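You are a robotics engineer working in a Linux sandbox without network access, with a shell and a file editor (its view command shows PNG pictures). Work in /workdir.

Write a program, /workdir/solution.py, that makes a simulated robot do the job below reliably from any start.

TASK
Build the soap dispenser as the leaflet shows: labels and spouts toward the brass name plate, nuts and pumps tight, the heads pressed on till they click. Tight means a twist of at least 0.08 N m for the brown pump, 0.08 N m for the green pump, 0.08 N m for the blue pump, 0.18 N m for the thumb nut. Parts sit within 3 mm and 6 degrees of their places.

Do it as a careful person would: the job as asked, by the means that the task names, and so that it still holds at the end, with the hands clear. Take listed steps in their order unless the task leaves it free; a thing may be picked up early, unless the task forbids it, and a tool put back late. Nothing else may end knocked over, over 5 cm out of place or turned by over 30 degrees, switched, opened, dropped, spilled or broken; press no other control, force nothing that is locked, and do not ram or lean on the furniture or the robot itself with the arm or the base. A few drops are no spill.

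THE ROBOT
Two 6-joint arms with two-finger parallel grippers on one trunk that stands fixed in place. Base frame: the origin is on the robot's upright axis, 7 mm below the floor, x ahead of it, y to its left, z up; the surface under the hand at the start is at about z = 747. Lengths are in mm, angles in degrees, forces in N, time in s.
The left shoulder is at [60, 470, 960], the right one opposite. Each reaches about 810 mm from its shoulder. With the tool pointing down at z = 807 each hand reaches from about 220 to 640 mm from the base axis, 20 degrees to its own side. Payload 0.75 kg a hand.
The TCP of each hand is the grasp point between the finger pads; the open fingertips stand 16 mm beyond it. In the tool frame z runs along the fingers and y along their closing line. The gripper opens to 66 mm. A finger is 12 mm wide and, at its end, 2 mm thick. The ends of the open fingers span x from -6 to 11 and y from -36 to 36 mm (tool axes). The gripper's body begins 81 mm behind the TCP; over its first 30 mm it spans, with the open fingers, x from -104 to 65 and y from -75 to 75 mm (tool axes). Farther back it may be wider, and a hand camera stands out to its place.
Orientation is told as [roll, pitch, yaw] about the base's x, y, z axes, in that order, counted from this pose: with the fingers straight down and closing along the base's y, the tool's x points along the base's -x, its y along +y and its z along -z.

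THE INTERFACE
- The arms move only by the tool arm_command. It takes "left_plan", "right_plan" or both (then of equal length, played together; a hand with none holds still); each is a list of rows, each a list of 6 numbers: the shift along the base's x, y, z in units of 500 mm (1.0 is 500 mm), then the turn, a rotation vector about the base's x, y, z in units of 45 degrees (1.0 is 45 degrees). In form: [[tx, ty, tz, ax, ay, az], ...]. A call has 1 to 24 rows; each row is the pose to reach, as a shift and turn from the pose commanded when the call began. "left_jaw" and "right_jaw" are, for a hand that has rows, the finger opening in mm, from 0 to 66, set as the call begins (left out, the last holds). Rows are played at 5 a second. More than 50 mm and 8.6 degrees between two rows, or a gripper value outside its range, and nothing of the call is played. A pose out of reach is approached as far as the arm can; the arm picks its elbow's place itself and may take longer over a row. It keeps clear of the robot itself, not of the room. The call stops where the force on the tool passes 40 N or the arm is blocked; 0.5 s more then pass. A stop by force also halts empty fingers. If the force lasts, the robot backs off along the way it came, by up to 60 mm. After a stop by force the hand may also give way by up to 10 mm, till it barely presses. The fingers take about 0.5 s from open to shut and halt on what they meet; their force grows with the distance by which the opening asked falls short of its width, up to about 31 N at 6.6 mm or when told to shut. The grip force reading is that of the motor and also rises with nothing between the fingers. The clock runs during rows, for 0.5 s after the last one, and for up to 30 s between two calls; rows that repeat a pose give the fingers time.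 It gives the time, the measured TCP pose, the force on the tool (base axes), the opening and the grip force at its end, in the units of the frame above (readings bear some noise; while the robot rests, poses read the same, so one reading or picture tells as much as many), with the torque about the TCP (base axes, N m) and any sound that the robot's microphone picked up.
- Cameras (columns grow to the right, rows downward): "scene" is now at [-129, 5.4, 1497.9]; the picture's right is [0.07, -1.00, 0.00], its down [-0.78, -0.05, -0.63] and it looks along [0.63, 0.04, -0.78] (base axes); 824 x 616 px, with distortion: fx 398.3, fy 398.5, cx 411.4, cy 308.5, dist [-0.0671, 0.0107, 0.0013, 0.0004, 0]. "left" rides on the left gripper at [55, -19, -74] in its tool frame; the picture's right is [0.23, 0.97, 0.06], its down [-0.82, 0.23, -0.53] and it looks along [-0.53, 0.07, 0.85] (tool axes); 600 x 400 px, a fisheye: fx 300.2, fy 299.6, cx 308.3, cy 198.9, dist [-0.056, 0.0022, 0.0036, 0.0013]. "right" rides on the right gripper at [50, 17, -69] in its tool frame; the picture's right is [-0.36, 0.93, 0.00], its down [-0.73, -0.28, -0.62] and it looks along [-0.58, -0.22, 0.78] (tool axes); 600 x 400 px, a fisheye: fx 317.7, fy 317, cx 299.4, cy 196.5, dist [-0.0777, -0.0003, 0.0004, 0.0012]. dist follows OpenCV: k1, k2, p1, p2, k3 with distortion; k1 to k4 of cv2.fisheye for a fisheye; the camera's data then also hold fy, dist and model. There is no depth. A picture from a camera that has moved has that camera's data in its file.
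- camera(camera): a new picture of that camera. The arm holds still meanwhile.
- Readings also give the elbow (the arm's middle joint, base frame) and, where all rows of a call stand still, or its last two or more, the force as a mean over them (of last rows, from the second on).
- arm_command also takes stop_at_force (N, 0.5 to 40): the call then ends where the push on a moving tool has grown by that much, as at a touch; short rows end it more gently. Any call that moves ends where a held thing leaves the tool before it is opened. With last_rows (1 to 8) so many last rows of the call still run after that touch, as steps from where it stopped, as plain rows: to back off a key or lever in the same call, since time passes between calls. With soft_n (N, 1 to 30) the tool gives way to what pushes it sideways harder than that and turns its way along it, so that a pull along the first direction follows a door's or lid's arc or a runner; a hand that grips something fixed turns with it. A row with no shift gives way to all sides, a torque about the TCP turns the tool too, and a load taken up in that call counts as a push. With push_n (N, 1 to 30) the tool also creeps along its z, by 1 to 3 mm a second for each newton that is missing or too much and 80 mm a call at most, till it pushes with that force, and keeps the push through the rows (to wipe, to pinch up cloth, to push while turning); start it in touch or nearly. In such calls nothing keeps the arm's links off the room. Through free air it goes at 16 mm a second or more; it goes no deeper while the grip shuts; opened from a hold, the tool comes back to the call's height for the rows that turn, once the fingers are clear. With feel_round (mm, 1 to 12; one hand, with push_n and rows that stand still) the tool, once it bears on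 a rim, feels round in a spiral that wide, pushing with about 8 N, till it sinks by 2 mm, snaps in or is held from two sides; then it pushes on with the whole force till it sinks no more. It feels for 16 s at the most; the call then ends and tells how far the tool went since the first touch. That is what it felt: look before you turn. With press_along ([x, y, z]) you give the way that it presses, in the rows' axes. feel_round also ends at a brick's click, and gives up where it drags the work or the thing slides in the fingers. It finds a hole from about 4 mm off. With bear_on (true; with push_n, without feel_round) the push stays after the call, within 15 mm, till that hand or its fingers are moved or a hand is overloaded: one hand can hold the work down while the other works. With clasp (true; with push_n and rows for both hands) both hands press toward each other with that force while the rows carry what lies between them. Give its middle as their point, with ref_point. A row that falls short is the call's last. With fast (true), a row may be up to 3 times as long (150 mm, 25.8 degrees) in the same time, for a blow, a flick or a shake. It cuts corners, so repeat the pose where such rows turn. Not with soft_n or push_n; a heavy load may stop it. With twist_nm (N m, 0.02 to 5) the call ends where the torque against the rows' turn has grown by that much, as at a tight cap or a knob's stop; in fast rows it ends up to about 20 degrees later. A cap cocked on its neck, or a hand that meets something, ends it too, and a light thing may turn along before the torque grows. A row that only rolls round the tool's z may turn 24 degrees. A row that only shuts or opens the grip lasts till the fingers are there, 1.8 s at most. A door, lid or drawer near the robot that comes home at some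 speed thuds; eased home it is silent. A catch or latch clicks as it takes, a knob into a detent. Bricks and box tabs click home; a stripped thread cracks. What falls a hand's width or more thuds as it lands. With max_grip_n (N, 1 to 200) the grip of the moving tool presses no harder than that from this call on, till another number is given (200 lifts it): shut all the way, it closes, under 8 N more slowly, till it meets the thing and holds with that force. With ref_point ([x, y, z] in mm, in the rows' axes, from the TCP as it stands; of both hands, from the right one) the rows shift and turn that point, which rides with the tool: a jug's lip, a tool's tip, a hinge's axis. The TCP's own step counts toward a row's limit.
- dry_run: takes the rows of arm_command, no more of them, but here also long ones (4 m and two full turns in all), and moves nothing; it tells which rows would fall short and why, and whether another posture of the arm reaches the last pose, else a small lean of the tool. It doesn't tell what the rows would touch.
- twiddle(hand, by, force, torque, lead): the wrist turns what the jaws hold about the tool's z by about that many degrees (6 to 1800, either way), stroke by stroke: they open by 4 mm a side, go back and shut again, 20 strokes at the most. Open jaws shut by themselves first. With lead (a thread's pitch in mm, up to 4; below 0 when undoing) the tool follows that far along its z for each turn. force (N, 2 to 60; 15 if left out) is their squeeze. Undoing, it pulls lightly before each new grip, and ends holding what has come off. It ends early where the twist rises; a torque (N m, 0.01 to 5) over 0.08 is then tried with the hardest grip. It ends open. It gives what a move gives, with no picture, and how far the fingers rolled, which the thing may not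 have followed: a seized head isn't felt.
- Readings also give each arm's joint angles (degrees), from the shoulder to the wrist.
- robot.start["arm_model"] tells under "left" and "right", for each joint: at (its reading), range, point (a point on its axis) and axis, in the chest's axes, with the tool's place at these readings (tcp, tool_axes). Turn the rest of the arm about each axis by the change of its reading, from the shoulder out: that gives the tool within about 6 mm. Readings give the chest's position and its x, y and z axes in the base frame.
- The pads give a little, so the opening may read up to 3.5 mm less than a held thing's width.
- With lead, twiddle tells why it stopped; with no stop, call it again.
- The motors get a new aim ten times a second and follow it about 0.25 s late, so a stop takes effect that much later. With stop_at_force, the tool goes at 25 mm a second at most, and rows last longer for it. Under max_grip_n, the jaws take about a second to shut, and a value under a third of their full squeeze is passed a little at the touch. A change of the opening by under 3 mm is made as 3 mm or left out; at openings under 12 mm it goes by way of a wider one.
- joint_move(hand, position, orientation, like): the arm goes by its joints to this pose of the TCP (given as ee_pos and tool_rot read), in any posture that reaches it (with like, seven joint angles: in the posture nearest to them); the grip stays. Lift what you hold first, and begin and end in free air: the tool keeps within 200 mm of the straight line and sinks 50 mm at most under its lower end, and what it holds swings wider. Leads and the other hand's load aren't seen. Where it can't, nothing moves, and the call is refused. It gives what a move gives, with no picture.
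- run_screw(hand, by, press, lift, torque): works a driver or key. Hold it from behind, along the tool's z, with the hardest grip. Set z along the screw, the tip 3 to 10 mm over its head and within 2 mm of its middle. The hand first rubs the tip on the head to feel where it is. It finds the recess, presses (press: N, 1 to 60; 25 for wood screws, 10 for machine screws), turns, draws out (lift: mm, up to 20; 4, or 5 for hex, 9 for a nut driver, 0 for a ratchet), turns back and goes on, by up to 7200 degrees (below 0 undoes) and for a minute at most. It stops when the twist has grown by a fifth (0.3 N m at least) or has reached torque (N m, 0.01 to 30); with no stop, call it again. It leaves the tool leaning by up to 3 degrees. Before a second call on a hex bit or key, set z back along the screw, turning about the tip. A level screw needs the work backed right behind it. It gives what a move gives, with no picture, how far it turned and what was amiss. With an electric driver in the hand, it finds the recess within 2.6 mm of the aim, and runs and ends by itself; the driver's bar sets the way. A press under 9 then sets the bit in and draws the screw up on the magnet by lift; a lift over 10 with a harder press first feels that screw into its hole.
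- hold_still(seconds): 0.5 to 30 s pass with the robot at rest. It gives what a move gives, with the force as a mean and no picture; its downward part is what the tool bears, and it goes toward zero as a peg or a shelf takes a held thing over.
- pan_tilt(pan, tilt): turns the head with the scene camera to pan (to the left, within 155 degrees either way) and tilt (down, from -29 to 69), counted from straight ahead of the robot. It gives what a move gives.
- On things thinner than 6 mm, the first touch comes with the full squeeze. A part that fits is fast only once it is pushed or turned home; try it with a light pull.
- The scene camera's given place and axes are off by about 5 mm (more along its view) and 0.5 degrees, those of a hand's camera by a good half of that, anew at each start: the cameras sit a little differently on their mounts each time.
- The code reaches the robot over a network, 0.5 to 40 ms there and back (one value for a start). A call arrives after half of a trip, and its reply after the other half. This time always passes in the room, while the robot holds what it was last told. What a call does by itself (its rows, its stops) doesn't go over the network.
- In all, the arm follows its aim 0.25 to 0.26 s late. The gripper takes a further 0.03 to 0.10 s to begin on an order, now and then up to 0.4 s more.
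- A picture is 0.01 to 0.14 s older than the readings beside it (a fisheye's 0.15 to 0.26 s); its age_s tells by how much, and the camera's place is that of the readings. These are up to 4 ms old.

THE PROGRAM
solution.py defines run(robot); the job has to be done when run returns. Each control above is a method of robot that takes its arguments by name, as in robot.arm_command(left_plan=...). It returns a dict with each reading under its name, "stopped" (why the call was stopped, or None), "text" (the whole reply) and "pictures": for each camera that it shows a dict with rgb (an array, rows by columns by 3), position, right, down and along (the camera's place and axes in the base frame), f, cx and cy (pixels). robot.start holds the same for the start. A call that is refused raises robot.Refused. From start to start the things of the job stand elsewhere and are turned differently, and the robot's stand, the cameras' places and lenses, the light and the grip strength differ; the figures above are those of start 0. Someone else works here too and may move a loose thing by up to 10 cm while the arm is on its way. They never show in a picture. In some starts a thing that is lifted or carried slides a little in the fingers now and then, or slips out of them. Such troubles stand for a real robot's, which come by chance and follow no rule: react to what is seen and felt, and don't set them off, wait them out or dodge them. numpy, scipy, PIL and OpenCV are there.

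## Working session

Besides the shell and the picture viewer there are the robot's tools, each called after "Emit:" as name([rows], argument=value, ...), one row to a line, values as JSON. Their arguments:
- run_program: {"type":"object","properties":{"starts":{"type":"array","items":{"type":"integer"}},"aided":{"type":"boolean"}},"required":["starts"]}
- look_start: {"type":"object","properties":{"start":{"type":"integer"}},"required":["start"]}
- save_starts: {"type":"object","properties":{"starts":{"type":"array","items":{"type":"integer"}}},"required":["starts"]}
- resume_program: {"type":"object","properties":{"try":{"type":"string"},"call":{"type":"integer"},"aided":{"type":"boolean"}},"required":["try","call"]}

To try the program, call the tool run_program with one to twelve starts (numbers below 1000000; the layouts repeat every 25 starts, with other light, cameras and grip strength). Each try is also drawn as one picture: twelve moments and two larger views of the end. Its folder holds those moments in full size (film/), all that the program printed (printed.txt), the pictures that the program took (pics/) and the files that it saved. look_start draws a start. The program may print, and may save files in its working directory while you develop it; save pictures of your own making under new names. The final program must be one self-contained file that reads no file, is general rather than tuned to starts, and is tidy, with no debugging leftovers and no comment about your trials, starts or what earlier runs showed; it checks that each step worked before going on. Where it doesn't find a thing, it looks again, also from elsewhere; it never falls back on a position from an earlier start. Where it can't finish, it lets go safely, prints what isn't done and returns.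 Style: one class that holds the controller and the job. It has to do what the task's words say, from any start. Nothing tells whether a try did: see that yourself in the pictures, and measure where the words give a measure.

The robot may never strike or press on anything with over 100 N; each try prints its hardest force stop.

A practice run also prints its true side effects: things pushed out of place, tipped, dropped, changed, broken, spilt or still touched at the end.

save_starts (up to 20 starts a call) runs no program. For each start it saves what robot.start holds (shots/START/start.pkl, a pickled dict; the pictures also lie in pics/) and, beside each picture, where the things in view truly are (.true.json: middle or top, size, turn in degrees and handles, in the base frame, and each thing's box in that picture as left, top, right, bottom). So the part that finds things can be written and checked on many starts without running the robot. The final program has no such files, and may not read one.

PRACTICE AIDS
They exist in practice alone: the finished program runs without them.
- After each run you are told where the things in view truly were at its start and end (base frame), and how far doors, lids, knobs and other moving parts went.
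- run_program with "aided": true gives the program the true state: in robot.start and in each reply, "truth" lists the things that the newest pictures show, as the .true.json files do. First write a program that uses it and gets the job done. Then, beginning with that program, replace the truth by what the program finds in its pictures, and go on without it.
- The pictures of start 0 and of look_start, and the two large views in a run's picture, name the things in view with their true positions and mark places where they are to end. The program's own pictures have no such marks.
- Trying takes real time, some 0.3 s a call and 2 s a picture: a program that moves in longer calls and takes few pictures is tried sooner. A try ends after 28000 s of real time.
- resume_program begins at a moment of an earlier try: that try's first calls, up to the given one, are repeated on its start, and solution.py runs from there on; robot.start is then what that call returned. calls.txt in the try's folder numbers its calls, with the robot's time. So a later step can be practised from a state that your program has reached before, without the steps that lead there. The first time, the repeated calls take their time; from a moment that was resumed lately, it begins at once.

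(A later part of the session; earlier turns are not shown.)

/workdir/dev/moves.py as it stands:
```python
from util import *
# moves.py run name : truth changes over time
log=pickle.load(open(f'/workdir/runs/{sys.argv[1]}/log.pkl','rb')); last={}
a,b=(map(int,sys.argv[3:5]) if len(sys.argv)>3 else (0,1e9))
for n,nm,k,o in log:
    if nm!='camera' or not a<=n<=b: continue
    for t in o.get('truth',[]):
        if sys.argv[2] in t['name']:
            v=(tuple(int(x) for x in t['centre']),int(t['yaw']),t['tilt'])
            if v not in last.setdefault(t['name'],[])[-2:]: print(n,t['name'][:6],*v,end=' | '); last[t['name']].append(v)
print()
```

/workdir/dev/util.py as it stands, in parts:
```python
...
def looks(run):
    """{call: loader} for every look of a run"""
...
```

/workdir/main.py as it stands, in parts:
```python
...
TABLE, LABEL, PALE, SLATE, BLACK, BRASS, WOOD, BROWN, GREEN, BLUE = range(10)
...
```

```bash
cd /workdir; ./lq 050_start144 | cut -c1-150 | grep -v " seek \| odd "; python dev/moves.py 050_start144 'lock bar'
```

```text
[282] BEGIN lock bar t 473.9
[282] move lock bar left 1.5 [337.61 -3.36 847.23] 40 0.9 [ 0. 0. 70.]
[293] gripped lock bar 37.8 [ 0.3 0.38 0.25 0.09 0.11 -0.16]
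[301] line [ 2.82 22.54] [ 2.74 -0.06 48.44 0.09 0.74 -0.09]
[301] truly [ 1.32 0.41 48.51 1. -0.24]
[303] line [ 4.02 11.27] [ 3.76 -1.33 37.58 -0.25 0.01 0.06]
[303] truly [ 2.78 0.51 37.52 0. -0.24]
[305] line [0.24 5.55] [-0.14 0.17 31.88 0.09 0.13 0.08]
[305] truly [ 0.05 -1.03 31.5 0. -0.25]
[307] line [ 1.68 -4.23] [-1.29 1.01 21.41 0.97 0.12 -0.13]
[307] truly [-1.98 -1.82 21.49 1. -0.25]
[309] sunk [ 1.25 -9.68] [-0.7 1.02 16.58 0.41 -0.14 -0.06] [5.6, -9.7, -3.3]
[309] truly [-1.29 -1.07 16.49 1. -0.24]
[310] line [1.22 2.44] [-0.63 1.01 16.5 0.4 -0.12 -0.07]
[310] truly [-1.29 -1.07 16.49 1. -0.24]
[312] line [1.77 1.99] [ 0.97 -1.43 15.65 -0.16 -0.44 0.11]
[312] truly [ 0.8 -0.27 16.51 0. -0.04]
[314] line [0.64 1.52] [-0.27 0.41 15.63 0.38 -0.14 0.17]
[314] truly [-1.36 0.33 16.5 0. -0.03]
[316] sunk [ 0.6 -7.33] [ 0.02 -0.47 6.64 0.36 -0. 0.09] [3.6, -6.1, 6.9]
[316] truly [-0.57 -0.33 7.5 0. -0.06]
[319] seated lock bar [-0.43 0.49 -0.26 -0.12 -0.13 0.05] 50 90
[319] truly [-0.53 -0.31 -0.5 0. -0.15]
[322] VERDICT 4 done worst [1.14 0.87] 
calls 322 real 59 sim 521.0 cpu 11
285 lock b (446, 333, 751) 90 0 | 297 lock b (448, 333, 821) 90 0 | 300 lock b (343, -3, 893) -48 1 | 303 lock b (344, -4, 882) -48 0 | 305 lock b (341, -3, 876) -48 0 | 307 lock b (339, -2, 866) -48 1 | 309 lock b (340, -2, 861) -48 1 | 312 lock b (342, -3, 861) -48 0 | 314 lock b (341, -1, 861) -48 0 | 316 lock b (341, -2, 852) -48 0 | 319 lock b (341, -2, 844) -48 0 | 
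```

```bash
cd /workdir; cat > dev/t65.py <<'E'
from util import *
T=[]
for run,ns in (('049_start142',(284,286,293,298)),('049_start145',(202,204,208,212))):
    L=looks(run)
    for n in ns:
        n=min(L,key=lambda k:abs(k-n)); v=L[n]()
        a=cv2.resize(v.image[...,::-1].astype(np.uint8),(450,300)); b=cv2.resize(np.dstack([np.uint8(127+127*v.paints[PALE])]*3),(450,300))
        T.append(np.vstack([a,b]))
cv2.imwrite('/workdir/v/a.png',np.vstack([np.hstack(T[:4]),np.hstack(T[4:])]))
E
cd dev; python t65.py
```

```text
(no output)
```

View /workdir/v/a.png

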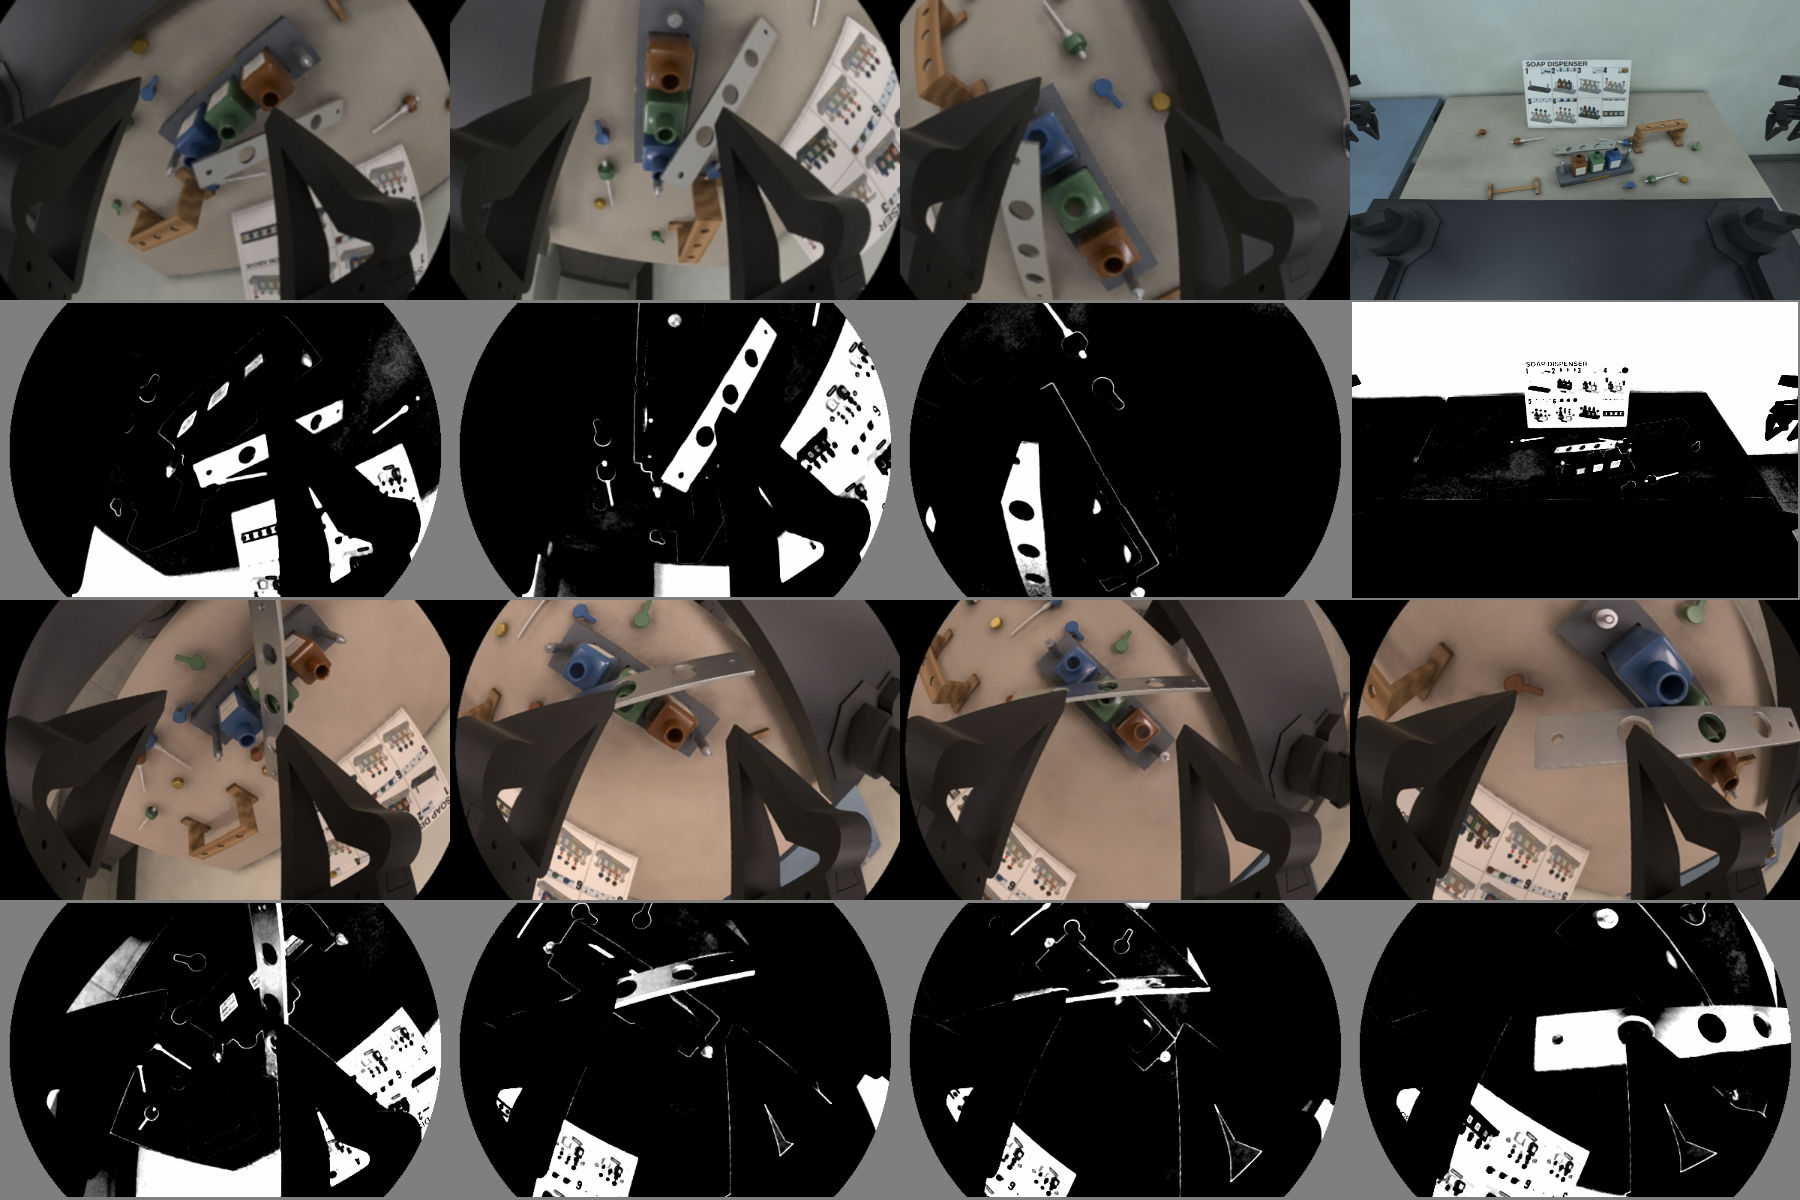

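```bash
cd /workdir && ls && wc -l src/*.py && cat src/10_geometry.py src/20_shapes.py
```

```text
__pycache__
build.sh
cams.py
crop.py
dev
drop.sh
dry.sh
ds
e
ex
final.py
lg
lq
main.py
mk.sh
mont.py
pics
pt
rt
runs
shots
show.sh
sm
solution.py
src
start0
syn.sh
tab.py
v
   180 src/10_geometry.py
   237 src/20_shapes.py
   336 src/30_vision.py
   136 src/40_hand.py
   168 src/50_state.py
   233 src/55_seeing.py
   169 src/60_moving.py
   100 src/65_finding.py
   326 src/70_handling.py
   439 src/80_job.py
  2324 total
"""Builds the soap dispenser: bottles, lock bar, thumb nuts, pumps and heads.

The parts are found by colour and fitted by their edges. One Kalman filter holds their poses
together with the errors of the arms and cameras, and every picture refines it. Each part is
looked at before it is gripped, in the hand, and in its place.

Lengths are in mm and angles in degrees. A pose is a 4x4 matrix, a step is a shift and a
rotation vector. Most helpers also take stacks of them.
"""
from copy import copy
from functools import reduce
from types import SimpleNamespace as Record

import cv2
import numpy as np
from scipy.spatial import ConvexHull
from scipy.spatial.transform import Rotation

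X, Y, Z = np.eye(3)
ROOM = np.eye(4)
DOWN = np.diag([-1.0, 1.0, -1.0, 1.0])


def without(things, others):
    return [thing for thing in things if thing.name not in [other.name for other in others]]


def altered(record, **changes):
    return Record(**{**vars(record), **changes})


# Geometry

def length(vector):
    return np.linalg.norm(vector, axis=-1)


def unit(vector):
    return vector / np.maximum(length(vector), 1e-9)[..., None]


def shift(position):
    pose = np.tile(np.eye(4), np.shape(position)[:-1] + (1, 1))
    pose[..., :3, 3] = position
    return pose


def turn(axis, angle=1.0):
    vector = np.radians(axis * np.asarray(angle, float)[..., None])
    size = length(vector)[..., None, None]
    skew = np.cross(np.eye(3), unit(vector)[..., None, :])
    pose = shift(0 * vector)
    pose[..., :3, :3] += np.sin(size) * skew + (1 - np.cos(size)) * skew @ skew
    return pose


def invert(pose):
    return np.linalg.inv(pose)


def carry(pose, points):
    """Points of the pose's own frame, in the frame that holds the pose."""
    points = np.asarray(points, float)
    origin = pose[..., :3, 3] if points.ndim == 1 else pose[..., None, :3, 3]
    return points @ np.swapaxes(pose[..., :3, :3], -1, -2) + origin


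def nudge(pose, step):
    step = np.asarray(step, float)
    moved = turn(step[..., 3:]) @ pose
    moved[..., :3, 3] = pose[..., :3, 3] + step[..., :3]
    return moved


def gap(goal, pose):
    """The step that nudges the pose to the goal."""
    rotation = Rotation.from_matrix(goal[:3, :3] @ pose[:3, :3].T)
    return np.r_[goal[:3, 3] - pose[:3, 3], rotation.as_rotvec(degrees=True)]


def leverage(parent, pose, pivot):
    """Turns a step of a pose within its parent into a step about a pivot in the room."""
    axes = parent[:3, :3]
    matrix = np.kron(np.eye(2), axes)
    matrix[:3, 3:] = np.radians(np.cross(axes.T, pivot - carry(parent, pose[:3, 3]))).T
    return matrix


def heading(vector):
    return np.degrees(np.arctan2(vector[..., 1], vector[..., 0]))


def slant(vector):
    """Angle between a unit vector and straight up."""
    return np.degrees(np.arccos(np.clip(vector[..., 2], -1, 1)))


def grid(*axes):
    return np.stack(np.meshgrid(*axes, indexing="ij"), -1).reshape(-1, len(axes)).astype(float)


# Arm kinematics, in the shoulder's frame. The joints are waist, shoulder, elbow, forearm roll,
# wrist bend and wrist roll; with all of them at zero the arm points straight up.

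UPPER_ARM, FOREARM, HAND = 305.9, 300.0, 199.7
LOWEST = np.array([-120, -50, 17, -165, 16, -165])
HIGHEST = np.array([120, 80, 148, 165, 119, 165])
GIVE = np.array([0.3, 0.2, 0.2, 1.5, 1, 3])  # degrees for a newton metre


def forward(joints):
    """Elbow, wrist centre and tool pose."""
    waist, shoulder, elbow, roll, bend, spin = np.moveaxis(joints, -1, 0)
    upper = turn(Z, waist) @ turn(Y, shoulder) @ shift(Z * UPPER_ARM)
    fore = upper @ turn(Y, elbow) @ shift(Z * FOREARM)
    tool = fore @ turn(Z, roll) @ turn(Y, bend) @ turn(Z, spin) @ shift(Z * HAND)
    return upper[..., :3, 3], fore[..., :3, 3], tool


def inverse(tool):
    """Joints for a tool pose, with the elbow up and the wrist bent forward."""
    wrist = carry(tool, -Z * HAND)
    span = length(wrist)
    cosine = (span ** 2 - UPPER_ARM ** 2 - FOREARM ** 2) / (2 * UPPER_ARM * FOREARM)
    elbow = np.arccos(np.clip(cosine, -1, 0.996))
    inner = np.arctan2(FOREARM * np.sin(elbow), UPPER_ARM + FOREARM * np.cos(elbow))
    waist, elbow = heading(wrist), np.degrees(elbow)
    shoulder = slant(unit(wrist)) - np.degrees(inner)
    hand = turn(Y, -shoulder - elbow) @ turn(Z, -waist) @ tool
    along, back = hand[..., :3, 2], hand[..., 2, :3] * (-1, 1, 1)
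    return np.stack([waist, shoulder, elbow, heading(along), slant(along), heading(back)], -1)


def jacobian(joints):
    """The tool's step for a degree of each joint."""
    poses = forward(joints + 0.01 * np.eye(7, 6))[2]
    return np.array([gap(pose, poses[6]) for pose in poses[:6]]).T / 0.01


def headroom(joints):
    """How far the joints are from their limits; negative beyond them."""
    return np.minimum(joints - LOWEST, HIGHEST - joints).min(-1)


def through(corners):
    """A path through these postures, in steps that each fit into one row."""
    path = [corners[0]]
    for start, end in zip(corners, corners[1:]):
        poses = forward(np.linspace(start, end, 5))[2]
        steps = np.array([gap(*pair) for pair in zip(poses[1:], poses)]).reshape(4, 2, 3)
        count = int(np.ceil(4 * np.max(length(steps) / (38, 6.5))))
        path += list(np.linspace(start, end, count + 1)[1:])
    return np.array(path + [corners[-1]])


def refined(path, times):
    """The same path in so many times as many steps."""
    steps = np.linspace(path[:-1], path[1:], times, endpoint=False, axis=1)
    return np.concatenate([*steps, path[-1:]])


def friction(joints):
    """Half the dead band of each joint's drive, and the lead that makes up for its sag."""
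    elbow, wrist, tool = forward(joints)
    spans = np.array([elbow, wrist - elbow, tool[:3, 3] - wrist]) @ turn(Z, joints[0])[:3, 0]
    upper, lower = np.array([[18.6, 11.25, 3.5], [0, 11.25, 3.5]]) @ spans / 1000
    band = np.array([0.14, 0.05 + 0.11 * abs(upper), 0.22, 0.15, 0.15, 0.06])
    return band, np.array([0, -0.14 * upper, -0.2 * lower, 0, 0, 0])


def give(joints, force):
    """How far the joints have to be aimed ahead for the tool to push with this force."""
    return GIVE * np.degrees(force @ jacobian(joints)[:3]) / 1000


def commanded(joints, lag):
    """The pose that has to be commanded for the joints to trail it by this lag."""
    return forward(joints + lag + friction(joints)[1])[2]


# Shapes. A shape has edge samples for fitting, skin samples for colour, and convex solids
# (rows of planes, negative inside) for hiding and for collisions.

SILHOUETTE, CREASE, OPENING, FLANK = range(4)
TABLE, LABEL, PALE, SLATE, BLACK, BRASS, WOOD, BROWN, GREEN, BLUE = range(10)
SIDES = 12


def shape(edges=(), skin=(), solids=()):
    return Record(edges=np.vstack([np.zeros((0, 15)), *edges]),
                  skin=np.vstack([np.zeros((0, 8)), *skin]),
                  solids=np.reshape(solids, (-1, SIDES + 2, 4)))


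def join(*parts):
    return shape([part.edges for part in parts], [part.skin for part in parts],
                 np.concatenate([part.solids for part in parts]))


def moved(body, pose):
    edges, skin, rotation = body.edges.copy(), body.skin.copy(), pose[:3, :3].T
    edges[:, :12] = (edges[:, :12].reshape(-1, 3) @ rotation).reshape(-1, 12)
    skin[:, :6] = (skin[:, :6].reshape(-1, 3) @ rotation).reshape(-1, 6)
    edges[:, :3] += pose[:3, 3]
    skin[:, :3] += pose[:3, 3]
    return shape([edges], [skin], placed(body.solids, pose))


def placed(solids, pose, grow=0.0):
    return solids @ invert(pose) - (0, 0, 0, grow)


def thinned(body, count):
    """The same shape with about that many samples of each sort."""
    def pick(samples):
        golden = np.arange(len(samples)) * 0.618034 % 1
        return samples[golden * len(samples) < count]
    return shape([pick(body.edges)], [pick(body.skin)], body.solids)


def rows(points, *columns):
    return np.hstack([points] + [np.ones((len(points), 1)) * np.reshape(column, (-1, width))
                                 for column, width in columns])


def spread(start, end, spacing):
    """Evenly spread values or points between two ends, and their true spacing."""
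    start, end = np.asarray(start, float), np.asarray(end, float)
    size = np.linalg.norm(end - start)
    count = max(2, round(size / spacing))
    return np.linspace(start, end, 2 * count + 1)[1::2], size / count


def edge(start, end, face, other, radius=0, kind=CREASE):
    """A straight edge between two faces. A rounded one is given by its axis."""
    along = np.subtract(end, start)
    points, spacing = spread(start, end, 1.5 + length(along) / 40)
    return shape([rows(points, (unit(along), 3), (face, 3), (other, 3),
                       ((radius, kind, spacing), 3))])


def circle(count):
    return turn(Z, spread(0, 360, 360 / count)[0])[:, :3, 0]


def rim(centre, radius, up=1, rounding=0, kind=SILHOUETTE):
    outward = circle(int(8 + 2 * radius))
    points = centre + outward * (radius - rounding) - Z * up * rounding
    return shape([rows(points, (np.cross(Z, outward), 3), (Z * up, 3), (outward, 3),
                       ((rounding, kind, 2 * np.pi * radius / len(points)), 3))])


def ring(height, radius, slopes=(0, 90)):
    """A circular edge between two faces that slope so steeply."""
    body = rim(Z * height, radius)
    body.edges[:, 6:12] = np.hstack([Z * np.cos(slope) + body.edges[:, 9:12] * np.sin(slope)
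                                     for slope in np.radians(slopes)])
    return body


def crease(*where):
    """A ring where both its faces show, which counts little from afar."""
    return shape([ring(*where).edges * np.repeat([1, -1, 1, 1 / 3], [6, 3, 5, 1])])


def solid(normals, points):
    planes = np.c_[normals, -np.sum(np.multiply(normals, points), -1)]
    return shape(solids=np.resize(planes, (SIDES + 2, 4)))


def block(low, high, paint, rounding=0, kind=CREASE):
    ends = np.array([low, high], float)
    core = ends + [[rounding], [-rounding]]
    parts = [solid(np.r_[-np.eye(3), np.eye(3)],
                   np.repeat(ends + [[0.3 * rounding], [-0.3 * rounding]], 3, 0))]
    for axis in range(3):
        one, two = (axis + 1) % 3, (axis + 2) % 3
        for near, far in grid((0, 1), (0, 1)).astype(int):
            line = core.copy()
            line[:, one], line[:, two] = core[near, one], core[far, two]
            parts.append(edge(*line, np.eye(3)[one] * (2 * near - 1),
                              np.eye(3)[two] * (2 * far - 1), rounding, kind))
        for side in (0, 1):
            ticks = [spread(*span, 3 + np.ptp(span) / 22)[0] for span in ends.T]
            ticks[axis] = [ends[side, axis]]
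            points = grid(*ticks)
            area = np.ptp(ends[:, one]) * np.ptp(ends[:, two]) / len(points)
            parts.append(shape(skin=[rows(points, (np.eye(3)[axis] * (2 * side - 1), 3),
                                          ((area, paint), 2))]))
    return join(*parts)


def rod(x, low, high, radius, paint, rounding=0, kind=SILHOUETTE):
    """An upright cylinder on the x axis."""
    foot, top, outward = np.array([x, 0, low]), np.array([x, 0, high]), circle(SIDES)
    levels, spacing = spread(foot, top, 3 + (high - low) / 22)
    wall = (levels[:, None] + outward * radius).reshape(-1, 3)
    cap = np.vstack([outward * radius * 0.4, outward * radius * 0.8])
    skin = [rows(wall, (np.tile(outward, (len(levels), 1)), 3),
                 ((2 * np.pi * radius * spacing / SIDES, paint), 2))]
    skin += [rows(centre + cap, (Z * up, 3), ((np.pi * radius ** 2 / len(cap), paint), 2))
             for centre, up in ((foot, -1), (top, 1))]
    inset = 0.97 * radius - 0.3 * rounding
    return join(shape(skin=skin),
                solid(np.r_[outward, [-Z, Z]],
                      np.r_[foot + outward * inset, [foot, top - 0.3 * rounding * Z]]),
                *[edge(foot, top - Z * rounding, X, Y, side * radius, FLANK) for side in (-1, 1)],
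                rim(top, radius, 1, rounding, kind), rim(foot, radius, -1))


def knob(foot, height, radius, chamfer, ribs, paint):
    """A cylinder with a chamfer round its top, and ribs that stand out from its wall."""
    wall = rod(0, foot, height - chamfer, radius + ribs, paint).edges
    wall, top = shape([wall[wall[:, 2] < height - chamfer]]), (height, radius - chamfer, (0, 45))
    return join(bare(rod(0, 0, height, radius, paint, 2 * chamfer)), ring(*top), crease(*top),
                ring(height - chamfer, radius, (45, 90)), wall)


def bore(radius):
    """A dark hole in the underside."""
    skin = rows(circle(SIDES) * radius / 3, (-Z, 3), ((np.pi * radius ** 2 / SIDES, BLACK), 2))
    return join(shape(skin=[skin]), rim(0 * Z, radius, -1, kind=OPENING))


def repaint(body, low, high, paint):
    points = body.skin[:, :3]
    body.skin[np.all((points >= low) & (points <= high), -1), 7] = paint
    return body


def bare(body):
    return shape(skin=[body.skin], solids=body.solids)


def finger(side):
    """A wedge on its root, counted from its half of the opening."""
    tip = np.array([[-1.4, 0, 16], [8.6, 0, 16], [8.6, 1.7, 16], [-1.4, 1.7, 16]]) * (1, side, 1)
    root = np.c_[[-16.4, 16.9, 16.9, -16.4], side * np.repeat([4.14, 20.2], 2), [-26] * 4]
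    faces = side * unit(np.cross(np.roll(tip, -1, 0) - tip, tip - root))
    low, high = sorted([side * 8, side * 33])
    parts = [solid(np.r_[faces, [Z, -Z]], np.r_[tip, [tip[0], root[0]]]),
             bare(block((-18, low, -75), (28, high, -27), BLACK))]
    for k, share in enumerate((1.6, 0.85, 0.85, 0.85)):
        end = tip[k] + (root[k] - tip[k]) * share
        parts += [edge(tip[k], end, faces[k - 1], faces[k], kind=SILHOUETTE),
                  edge(tip[k], tip[(k + 1) % 4], faces[k], Z, kind=SILHOUETTE)]
    return join(*parts)


def make_base():
    body = block((-135, -39, 0), (135, 39, 35.5), SLATE)
    walls = [((-135, -39, 0), (135, 39, 12))]
    walls += [((-135, y, 0), (135, y + 14, 35.5)) for y in (-39, 25)]
    walls += [((x, -39, 0), (x + size, 39, 35.5))
              for x, size in ((-135, 48), (-37, 12), (25, 12), (87, 48))]
    body.solids = join(*[block(*wall, SLATE) for wall in walls]).solids
    parts = [repaint(body, (-40, -40, 9), (40, -38, 26), BRASS)]
    for x in POCKETS:
        repaint(body, (x - 25, -25, 35), (x + 25, 25, 36), BLACK)
        for across, along in ((X, Y), (-X, Y), (Y, X), (-Y, X)):
            middle = X * x + Z * 35.5 + across * 25
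            parts.append(edge(middle - along * 25, middle + along * 25, Z, -across, kind=OPENING))
    for x in POSTS:
        parts += [rod(x, 35.5, 107.5, 6.9, PALE), bare(rod(x, 107.5, 122, 3, PALE))]
    return join(*parts)


def make_bottle(paint):
    body = block((-23.1, -23.1, 0), (23.1, 23.1, 92.7), paint, 3, SILHOUETTE)
    return join(repaint(body, (-17, -24, 33), (17, -23, 82), LABEL),
                rod(0, 97, 122, 10.5, paint), rim(Z * 122, 8.4, kind=OPENING))


def make_bar():
    body = block((-132, -20, 0), (132, 20, 6), PALE, kind=SILHOUETTE)
    for x in POCKETS:
        body.skin = body.skin[length(body.skin[:, :2] - (x, 0)) > 14]
    return join(body, *[rim((x, 0, 6), 12.7, kind=OPENING) for x in POCKETS],
                *[rim((x, 0, 6), 3.9, kind=OPENING) for x in POSTS])


def make_pump(paint):
    return join(rod(0, 0, 18, 16.15, paint, 2.5), bare(rod(0, 18, 25, 8, paint)),
                rod(0, 25, 35.7, 4, PALE, 1.5), rod(0, -14, 0, 5.6, PALE),
                rod(0, -98, -19, 2, PALE),
                *[crease(*ring) for ring in ((18, 14.5), (18, 8), (25, 8), (35.7, 3))])


def make_head(paint):
    return join(knob(0.6, 20, 12.5, 1.8, 0, paint), bore(4.3),
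                block((-3.9, -35.8, 12.3), (3.9, -11.5, 19.7), paint, 1.5, SILHOUETTE))


def make_nut():
    return join(knob(1.2, 16, 13, 1.5, 0.3, BRASS), bore(3.3))


def make_stand():
    parts = [block((-95, -24, 102.2), (95, 24, 110), WOOD)]
    for x in (-89, 89):
        parts += [block((x - 5.7, -24, 11), (x + 5.7, 24, 102.2), WOOD),
                  block((x - 14, -45, 0), (x + 14, 45, 11.3), WOOD)]
    return join(*parts, *[rim((x, 0, 110), 8.3, kind=OPENING) for x in (-60, 0, 60)])


def make_leaflet():
    board = moved(block((-210, 0, 0), (210, 2, 303), PALE, kind=SILHOUETTE), turn(X, -29.2))
    return join(board, shape(solids=block((-205, 140, 0), (205, 190, 230), PALE).solids))


POCKETS, POSTS = (-62, 0, 62), (-116, 116)
FINGERS = {side: finger(side) for side in (-1, 1)}
TABLE_TOP = solid([Z], [-1.5 * Z]).solids
DECK = block((-400, -620, -66), (177, 620, 0), BLACK).solids
BAR_REST = join(*[block((x, -62, -14), (x + 70, 62, -5), WOOD) for x in (-100, 30)]).solids
STAND_PLACE = block((-103, -45, 0), (103, 45, 110), WOOD).solids
FINISHED = block((-135, -39, 0), (135, 39, 160), SLATE).solids
```

```bash
cd /workdir && cat src/30_vision.py
```

```text
# Pictures

def camera_pose(picture):
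    left, _, right = np.linalg.svd(np.c_[picture["right"], picture["down"], picture["along"]])
    pose = shift(picture["position"])
    pose[:3, :3] = left @ right
    return pose


def make_view(picture):
    return Record(image=cv2.GaussianBlur(picture["rgb"].astype(np.float32), (0, 0), 0.7),
                  focal=np.array([picture["f"], picture["fy"]]),
                  centre=np.array([picture["cx"], picture["cy"]]),
                  lens=np.array(picture["dist"], float), fisheye=picture["model"] == "fisheye",
                  pose=camera_pose(picture))


def project(view, points):
    local, k = carry(invert(view.pose), points), view.lens
    if view.fisheye:
        radius = np.maximum(length(local[..., :2]), 1e-9)
        angle = np.arctan2(radius, local[..., 2])
        bent = angle * np.polyval([*k[::-1], 1], np.minimum(angle ** 2, 2))
        return local[..., :2] * (bent / radius)[..., None] * view.focal + view.centre
    flat = local[..., :2] / np.maximum(local[..., 2:], 1)
    square = np.minimum(np.sum(flat ** 2, -1, keepdims=True), 2.5)
    bent = flat * (np.polyval([k[4], k[1], k[0], 1], square) + 2 * flat @ k[[[3], [2]]])
    return (bent + square * k[[3, 2]]) * view.focal + view.centre


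def rays(view, pixels):
    matrix = np.r_[np.c_[np.diag(view.focal), view.centre], [Z]]
    undistort = cv2.fisheye.undistortPoints if view.fisheye else cv2.undistortPoints
    flat = undistort(np.reshape(pixels, (-1, 1, 2)).astype(float), matrix, view.lens)[:, 0]
    return unit(np.c_[flat, np.ones(len(flat))]) @ view.pose[:3, :3].T


def inside(view, pixels):
    size = np.array(view.image.shape[1::-1])
    good = np.all((pixels > 3) & (pixels < size - 4), -1)
    return good & (length(pixels - size / 2) < 0.48 * size[0]) if view.fisheye else good


def sample(image, pixels):
    if not pixels.size:
        return np.zeros(pixels.shape[:-1] + image.shape[2:])
    where = pixels.reshape(-1, pixels.shape[-2], 2).astype(np.float32)
    values = cv2.remap(image, where, None, cv2.INTER_LINEAR)
    return values.reshape(pixels.shape[:-1] + image.shape[2:])


def cells(view, pixels):
    """Row and column of each pixel; those outside fall on the picture's blank border."""
    height, width = view.image.shape[:2]
    whole = np.clip(pixels + 0.5, 0, (width - 1, height - 1)).astype(int)
    return whole[..., 1], whole[..., 0]


def hidden(solids, eye, points):
    """Which points a solid hides from the eye."""
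    planes = solids.reshape(-1, 4).astype(np.float32)
    start = (planes[:, :3] @ eye + planes[:, 3]).astype(np.float32)
    end = points.astype(np.float32) @ planes[:, :3].T + planes[:, 3]
    crossing = start / np.where(start == end, 1e-9, start - end)
    enter = np.where(start > 0, np.where(end > 0, 2, crossing), 0)
    leave = np.where((start <= 0) & (end > 0), crossing, 1)
    size = (len(points), len(solids), SIDES + 2)
    return np.any(enter.reshape(size).max(-1) < leave.reshape(size).min(-1), -1)


def sight(view, solids, points, normals):
    """How well the view shows each point of a surface, from 0 to 1."""
    ray = view.pose[:3, 3] - points
    quality = np.clip(2 * np.sum(unit(ray) * normals, -1) - 0.4, 0, 1)
    quality *= np.minimum(view.focal[0] / length(ray), 1) * inside(view, project(view, points))
    quality[quality > 0] *= ~hidden(solids, view.pose[:3, 3], points[quality > 0])
    return quality


def outline(edges, eye):
    """Where the edge samples lie as seen from the eye, and which of them show."""
    point, along, face, other = np.split(edges[:, :12], 4, 1)
    radius, kind = edges[:, 12], edges[:, 13]
    ray = unit(eye - point)
    one, two = np.sum(face * ray, -1), np.sum(other * ray, -1)
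    outward = unit(np.cross(along, ray))
    sign = np.where(kind == FLANK, 1, np.sign(np.sum((face + other) * outward, -1)))
    shows = np.select([kind == SILHOUETTE, kind == CREASE, kind == OPENING],
                      [one * two < 0, np.maximum(one, two) > 0, one > 0.08], True)
    return point + outward * (sign * radius)[..., None], shows


def visible(view, body, pose, screens):
    """The samples of a body that show in the picture, past the solids in front of it."""
    eye = carry(invert(pose), view.pose[:3, 3])
    solids = np.r_[placed(body.solids, pose, -0.6), screens]

    def clear(points, shows):
        points = carry(pose, points)
        shows &= inside(view, project(view, points))
        shows[shows] = ~hidden(solids, view.pose[:3, 3], points[shows])
        return shows

    return shape([body.edges[clear(*outline(body.edges, eye))]],
                 [body.skin[clear(body.skin[:, :3], footprint(body.skin, eye) > 0)]])


def footprint(skin, eye):
    """The solid angle of each skin sample. Glancing faces mirror the room and count less."""
    ray = eye - skin[:, :3]
    facing = np.sum(unit(ray) * skin[:, 3:6], -1)
    return skin[:, 6] * np.maximum(facing - 0.25, 0) / np.sum(ray ** 2, -1)


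def trace(view, edges, pose):
    """Edge samples in the room and in the picture, with their normals and weights there."""
    points = carry(pose, outline(edges, carry(invert(pose), view.pose[:3, 3]))[0])
    pixels = project(view, points)
    along = project(view, points + edges[:, 3:6] @ pose[:3, :3].T * 0.1) - pixels
    weight = np.minimum(length(along) * edges[:, 14] * 10 / 4, 1)
    return points, pixels, unit(along[:, ::-1] * (-1, 1)), weight


def match(view, pixels, normals, reach):
    """How far the picture's edges lie along the normals, and how sure each one is."""
    offsets = np.arange(-np.ceil(2.5 * reach) - 2, np.ceil(2.5 * reach) + 2.1, 0.5)
    colours = sample(view.image, pixels[:, None] + normals[:, None] * offsets[:, None])
    slope = length(colours[:, 2:] - colours[:, :-2])
    before, middle, after = slope[:, :-2], slope[:, 1:-1], slope[:, 2:]
    fine = 0.25 * (before - after) / np.minimum(before - 2 * middle + after, -1e-6)
    places = offsets[2:-2] + np.clip(fine, -0.5, 0.5)
    votes = ((middle > before) & (middle >= after)) * (middle ** 2 / (middle ** 2 + 50)) ** 2
    votes = votes * np.sqrt(middle / 20) * np.exp(-0.5 * (places / reach) ** 2)
    total = votes.sum(-1)
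    return np.sum(votes * places, -1) / (total + 1e-9), total / (total + 0.15)


def slopes(view, points, pixels, normals, pivot):
    """How far each edge moves along its normal for a step of its body about the pivot."""
    moved = project(view, points + 0.1 * np.eye(3)[:, None]) - pixels
    gradient = np.sum(moved * normals, -1).T * 10
    return np.c_[gradient, np.radians(np.cross(points - pivot, gradient))]


# Colour. A tint is the log of red over green, of blue over green and of the brightness. The
# table's is counted from its own mean in each camera, and all others from the robot's grey deck,
# which takes out the light and the camera's cast. Each paint has a mean tint, a tolerance, and
# the paints that it can't be told from.

PAINTS = {
    TABLE: ((0, 0, -0.15), (0.025, 0.03, 0.25), [LABEL]),
    LABEL: ((0.05, -0.13, 0.92), (0.04, 0.07, 0.2), [TABLE, PALE]),
    PALE: ((0.02, -0.075, 0.97), (0.04, 0.07, 0.25), [LABEL]),
    SLATE: ((-0.015, -0.02, 0.17), (0.037, 0.065, 0.3), []),
    BLACK: ((0.02, -0.05, -0.83), (0.06, 0.1, 0.35), [SLATE]),
    BRASS: ((0.2, -0.72, 0.25), (0.055, 0.18, 0.55), []),
    WOOD: ((0.255, -0.39, 0.32), (0.055, 0.09, 0.35), [BROWN, BRASS]),
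    BROWN: ((0.4, -0.42, 0.12), (0.11, 0.17, 0.35), [WOOD]),
    GREEN: ((-0.21, -0.33, 0.3), (0.11, 0.09, 0.35), []),
    BLUE: ((-0.24, 0.2, 0.27), (0.12, 0.13, 0.35), []),
}


def tints(colours):
    return np.log(colours + 4) @ np.float32([[1, 0, 1 / 3], [-1, -1, 1 / 3], [0, 1, 1 / 3]])


def appraise(view, table_tint, deck_contrast):
    """Maps the evidence for each paint (-1 to 1) and for edges, by their doubled angle."""
    height, width = view.image.shape[:2]
    valid = inside(view, grid(range(height), range(width))[:, ::-1]).reshape(height, width)
    tint = np.moveaxis(tints(view.image) - np.float32(table_tint), -1, 0).copy()
    distance, view.paints = np.empty((2, len(PAINTS), height, width), np.float32)
    for paint, (mean, tolerances, _) in PAINTS.items():
        centres = np.float32(mean + deck_contrast * (paint != TABLE))
        distance[paint] = np.sqrt(sum(((channel - centre) / tolerance) ** 2 for
                                      channel, centre, tolerance in zip(tint, centres, tolerances)))
    for paint, (_, _, akin) in PAINTS.items():
        rivals = [other for other in PAINTS if other != paint and other not in akin]
        nearest = np.minimum(distance[rivals].min(0), 5)
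        view.paints[paint] = np.clip(nearest - distance[paint], -1, 1) * valid
    glare = valid & (tint[2] > -0.35) & (distance[TABLE] > 2.5)
    view.paints[SLATE:] = np.maximum(view.paints[SLATE:], np.where(glare, 0.15, -1))
    across, down = cv2.Sobel(view.image, -1, 1, 0) / 8, cv2.Sobel(view.image, -1, 0, 1) / 8
    power = np.sum(across ** 2 + down ** 2, -1) + 40
    grain = np.dstack([np.sum(down ** 2 - across ** 2, -1), -2 * np.sum(across * down, -1)])
    grain *= (valid / power)[..., None]
    view.grain = 0.6 * (cv2.GaussianBlur(grain, (0, 0), 0.8) + cv2.GaussianBlur(grain, (0, 0), 3))


def likeness(view, body, paint, poses):
    """How well the picture suits the body at each pose: in colour, border and edges."""
    points, shows = outline(body.edges, carry(invert(poses), view.pose[:3, 3])[..., None, :])
    pixels = project(view, carry(poses, points))
    along = project(view, carry(poses, points + body.edges[:, 3:6])) - pixels
    span, (u, v) = shows * length(along) * body.edges[:, 14], np.moveaxis(unit(along), -1, 0)
    grain = view.grain[cells(view, pixels)]
    edges = grain[..., 0] * (u * u - v * v) + grain[..., 1] * 2 * u * v
    one, other = (view.paints[paint][cells(view, pixels + np.stack([-v, u], -1) * side)]
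                  for side in (-2.5, 2.5))
    return (0.3 * colouring(view, body, poses)
            + np.sum(span * (0.5 * edges + 0.1 * abs(one - other)), -1) / (span.sum(-1) + 1e-9))


def colouring(view, body, poses, paint=None):
    """The mean evidence for the skin's own paints, or for another one."""
    area = footprint(body.skin, carry(invert(poses), view.pose[:3, 3])[..., None, :])
    where = cells(view, project(view, carry(poses, body.skin[:, :3])))
    evidence = view.paints[(paint or body.skin[:, 7].astype(int), *where)]
    return np.sum(area * evidence, -1) / (area.sum(-1) + 1e-12)


def climb(score, poses, jitter, random):
    """Improves the best of the poses by random steps, which the jitter matrix shapes."""
    scores = score(poses)
    for count, scale in zip((24, 16, 10, 6, 4, 3, 2, 2, 1), np.geomspace(1, 0.08, 9)):
        poses = poses[np.argsort(-scores)[:count]]
        steps = random.normal(0, scale, (len(poses), 12 + 80 // count, 6)) @ jitter
        steps[:, 0] = 0
        trials = nudge(poses[:, None], steps)
        scores = score(trials)
        poses, scores = trials[np.arange(len(poses)), scores.argmax(1)], scores.max(1)
    return poses[0]


def edge_pull(view, edges, pose, reach):
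    """What the edges tell about a step of their body, allowing for the model's own errors."""
    points, pixels, normals, weight = trace(view, edges, pose)
    offsets, sure = match(view, pixels, normals, reach)
    rates = slopes(view, points, pixels, normals, pose[:3, 3])
    weighted = rates.T * weight * sure / (0.6 * reach) ** 2
    ray = points.mean(0) - view.pose[:3, 3]
    size = 2 * length(points - points.mean(0)).mean() + 1
    errors = np.diag(np.repeat([0.1 + length(ray) / 1000, 10 / size], 3) ** 2)
    errors[:3, :3] += np.outer(ray, ray) * (0.5 * length(ray) / view.focal[0] / size) ** 2
    lever = leverage(ROOM, shift(points.mean(0)), pose[:3, 3])
    damping = np.linalg.inv(np.eye(6) + weighted @ rates @ lever @ errors @ lever.T)
    return damping @ weighted @ rates, damping @ weighted @ offsets


def fit_edges(view, body, pose, expected, doubt, screens, credit=0):
    """Draws a pose onto the picture's edges, held loosely to the expected one."""
    part = visible(view, body, pose, screens)
    if extent(view, part, pose) > 5:
        for reach in (2.5, 2, 1.5, 1.2, 1, 1, 1):
            weights, force = edge_pull(view, part.edges, pose, reach)
            pose = nudge(pose, np.linalg.solve(np.eye(6) + doubt @ weights,
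                                               doubt @ force + gap(expected, pose)))
        part = visible(view, body, pose, screens)
    fit, seen = agreement(view, part, pose, credit), share(view, part, body, pose)
    return Record(pose=pose, part=part, fit=fit, share=seen,
                  worth=fit * min(0.5 + seen, 1) * min(0.6 + extent(view, part, pose) / 100, 1))


def extent(view, body, pose):
    """The length of the edges in the picture, in stretches of four pixels."""
    return trace(view, body.edges, pose)[3].sum()


def agreement(view, body, pose, credit):
    """Near 1 where the visible samples find their edges and, beyond the credit, their colour."""
    _, pixels, normals, weight = trace(view, body.edges, pose)
    if weight.sum() < 5:
        return 0
    across = np.c_[normals[:, 1] ** 2 - normals[:, 0] ** 2, -2 * normals.prod(-1)]
    aligned = np.sum(unit(view.grain[cells(view, pixels)]) * across, -1) > 0.5
    edges = np.average(match(view, pixels, normals, 0.8)[1] * aligned, weights=weight)
    return edges * np.clip(0.6 + colouring(view, body, pose), credit, 1)


def share(view, part, whole, pose):
    """How much of the side that faces the camera is in sight."""
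    eye = carry(invert(pose), view.pose[:3, 3])
    return footprint(part.skin, eye).sum() / (footprint(whole.skin, eye).sum() + 1e-12)


def marking(view, thing, pose, screens):
    """Pixels that speak for the thing's mark at this pose; negative if against it.

    A label or plate is told by its paint, or by how its hue differs from the face around it.
    A hole is told by being darker.
    """
    skin = thing.shape.skin
    face = skin[skin[:, 3:6] @ unit(skin[skin[:, 7] == thing.mark, 3:6].sum(0)) > 0.99]
    face = visible(view, shape(skin=[face], solids=thing.shape.solids), pose, screens).skin
    mark, around = face[face[:, 7] == thing.mark], face[face[:, 7] == thing.paint]
    if len(mark) < np.sum(skin[:, 7] == thing.mark) / 2 or len(around) < 6:
        return 0
    seen = [np.median(tints(sample(view.image, project(view, carry(pose, part[:, :3])))), 0)
            for part in (mark, around)]
    expected = np.subtract(PAINTS[thing.mark][0], PAINTS[thing.paint][0]) * (1, 1, 0)
    expected = -Z if thing.mark == BLACK else expected
    contrast = (seen[0] - seen[1]) @ expected / (expected @ expected)
    area = footprint(mark, carry(invert(pose), view.pose[:3, 3])).sum() * view.focal.prod()
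    return area * np.clip(4 * contrast - 1.2, colouring(view, shape(skin=[mark]), pose), 1)


def blank(view, bodies):
    """A copy of the view without the colour that these bodies account for."""
    mask = np.zeros(view.image.shape[:2], np.uint8)
    for body, pose, paint in bodies:
        skin = body.skin[body.skin[:, 7] == paint]
        points = carry(pose, skin[:, :3])
        radii = 1.5 + 0.7 * np.sqrt(skin[:, 6]) * view.focal[0] / length(points - view.pose[:3, 3])
        for pixel, radius in zip(project(view, points).clip(-99, 9999).round(), radii):
            cv2.circle(mask, pixel.astype(int), int(radius), 1, -1)
    return altered(view, paints=np.where(mask, np.minimum(view.paints, 0), view.paints))


def in_area(thing, points):
    """Whether the thing may be at these points. The leaflet stands behind the work."""
    low, high = ((500, -600), (1100, 600)) if thing.kind == "leaflet" else ((165, -760), (950, 680))
    return np.all((points[..., :2] > low) & (points[..., :2] < high), -1)


def grazing(view, points):
    """Whether the camera sees these points from too far and low to tell what is there."""
    ray = view.pose[:3, 3] - points
    return length(ray[..., :2]) > 150 + 1.8 * ray[..., 2]


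def guesses(view, thing, rests, yaws, screens, random):
    """Resting poses that each put some of the thing's paint on a pixel of that paint."""
    mask = view.paints[thing.paint] > 0.5
    if mask.sum() < 12:
        return np.zeros((0, 4, 4))
    _, blobs, stats, _ = cv2.connectedComponentsWithStats(mask.astype(np.uint8))
    odds = np.maximum(stats[blobs[mask], cv2.CC_STAT_AREA], 100) ** -0.3
    ray = rays(view, random.choice(np.argwhere(mask)[:, ::-1], 12000, p=odds / odds.sum()))
    poses = turn(Z, random.uniform(*yaws, len(ray))) @ random.choice(rests, len(ray))
    spots = random.choice(thing.shape.skin[thing.shape.skin[:, 7] == thing.paint, :3], len(ray))
    spots, eye = carry(poses, spots[:, None])[:, 0], view.pose[:3, 3]
    hits = eye + ray * ((spots - eye)[:, 2] / np.minimum(ray[:, 2], -1e-3))[:, None]
    fine = np.flatnonzero(in_area(thing, hits) & ~grazing(view, hits))[:3000]
    fine = fine[~hidden(screens, eye, hits[fine])][:1500]
    return shift(hits[fine] - spots[fine]) @ poses[fine]
```

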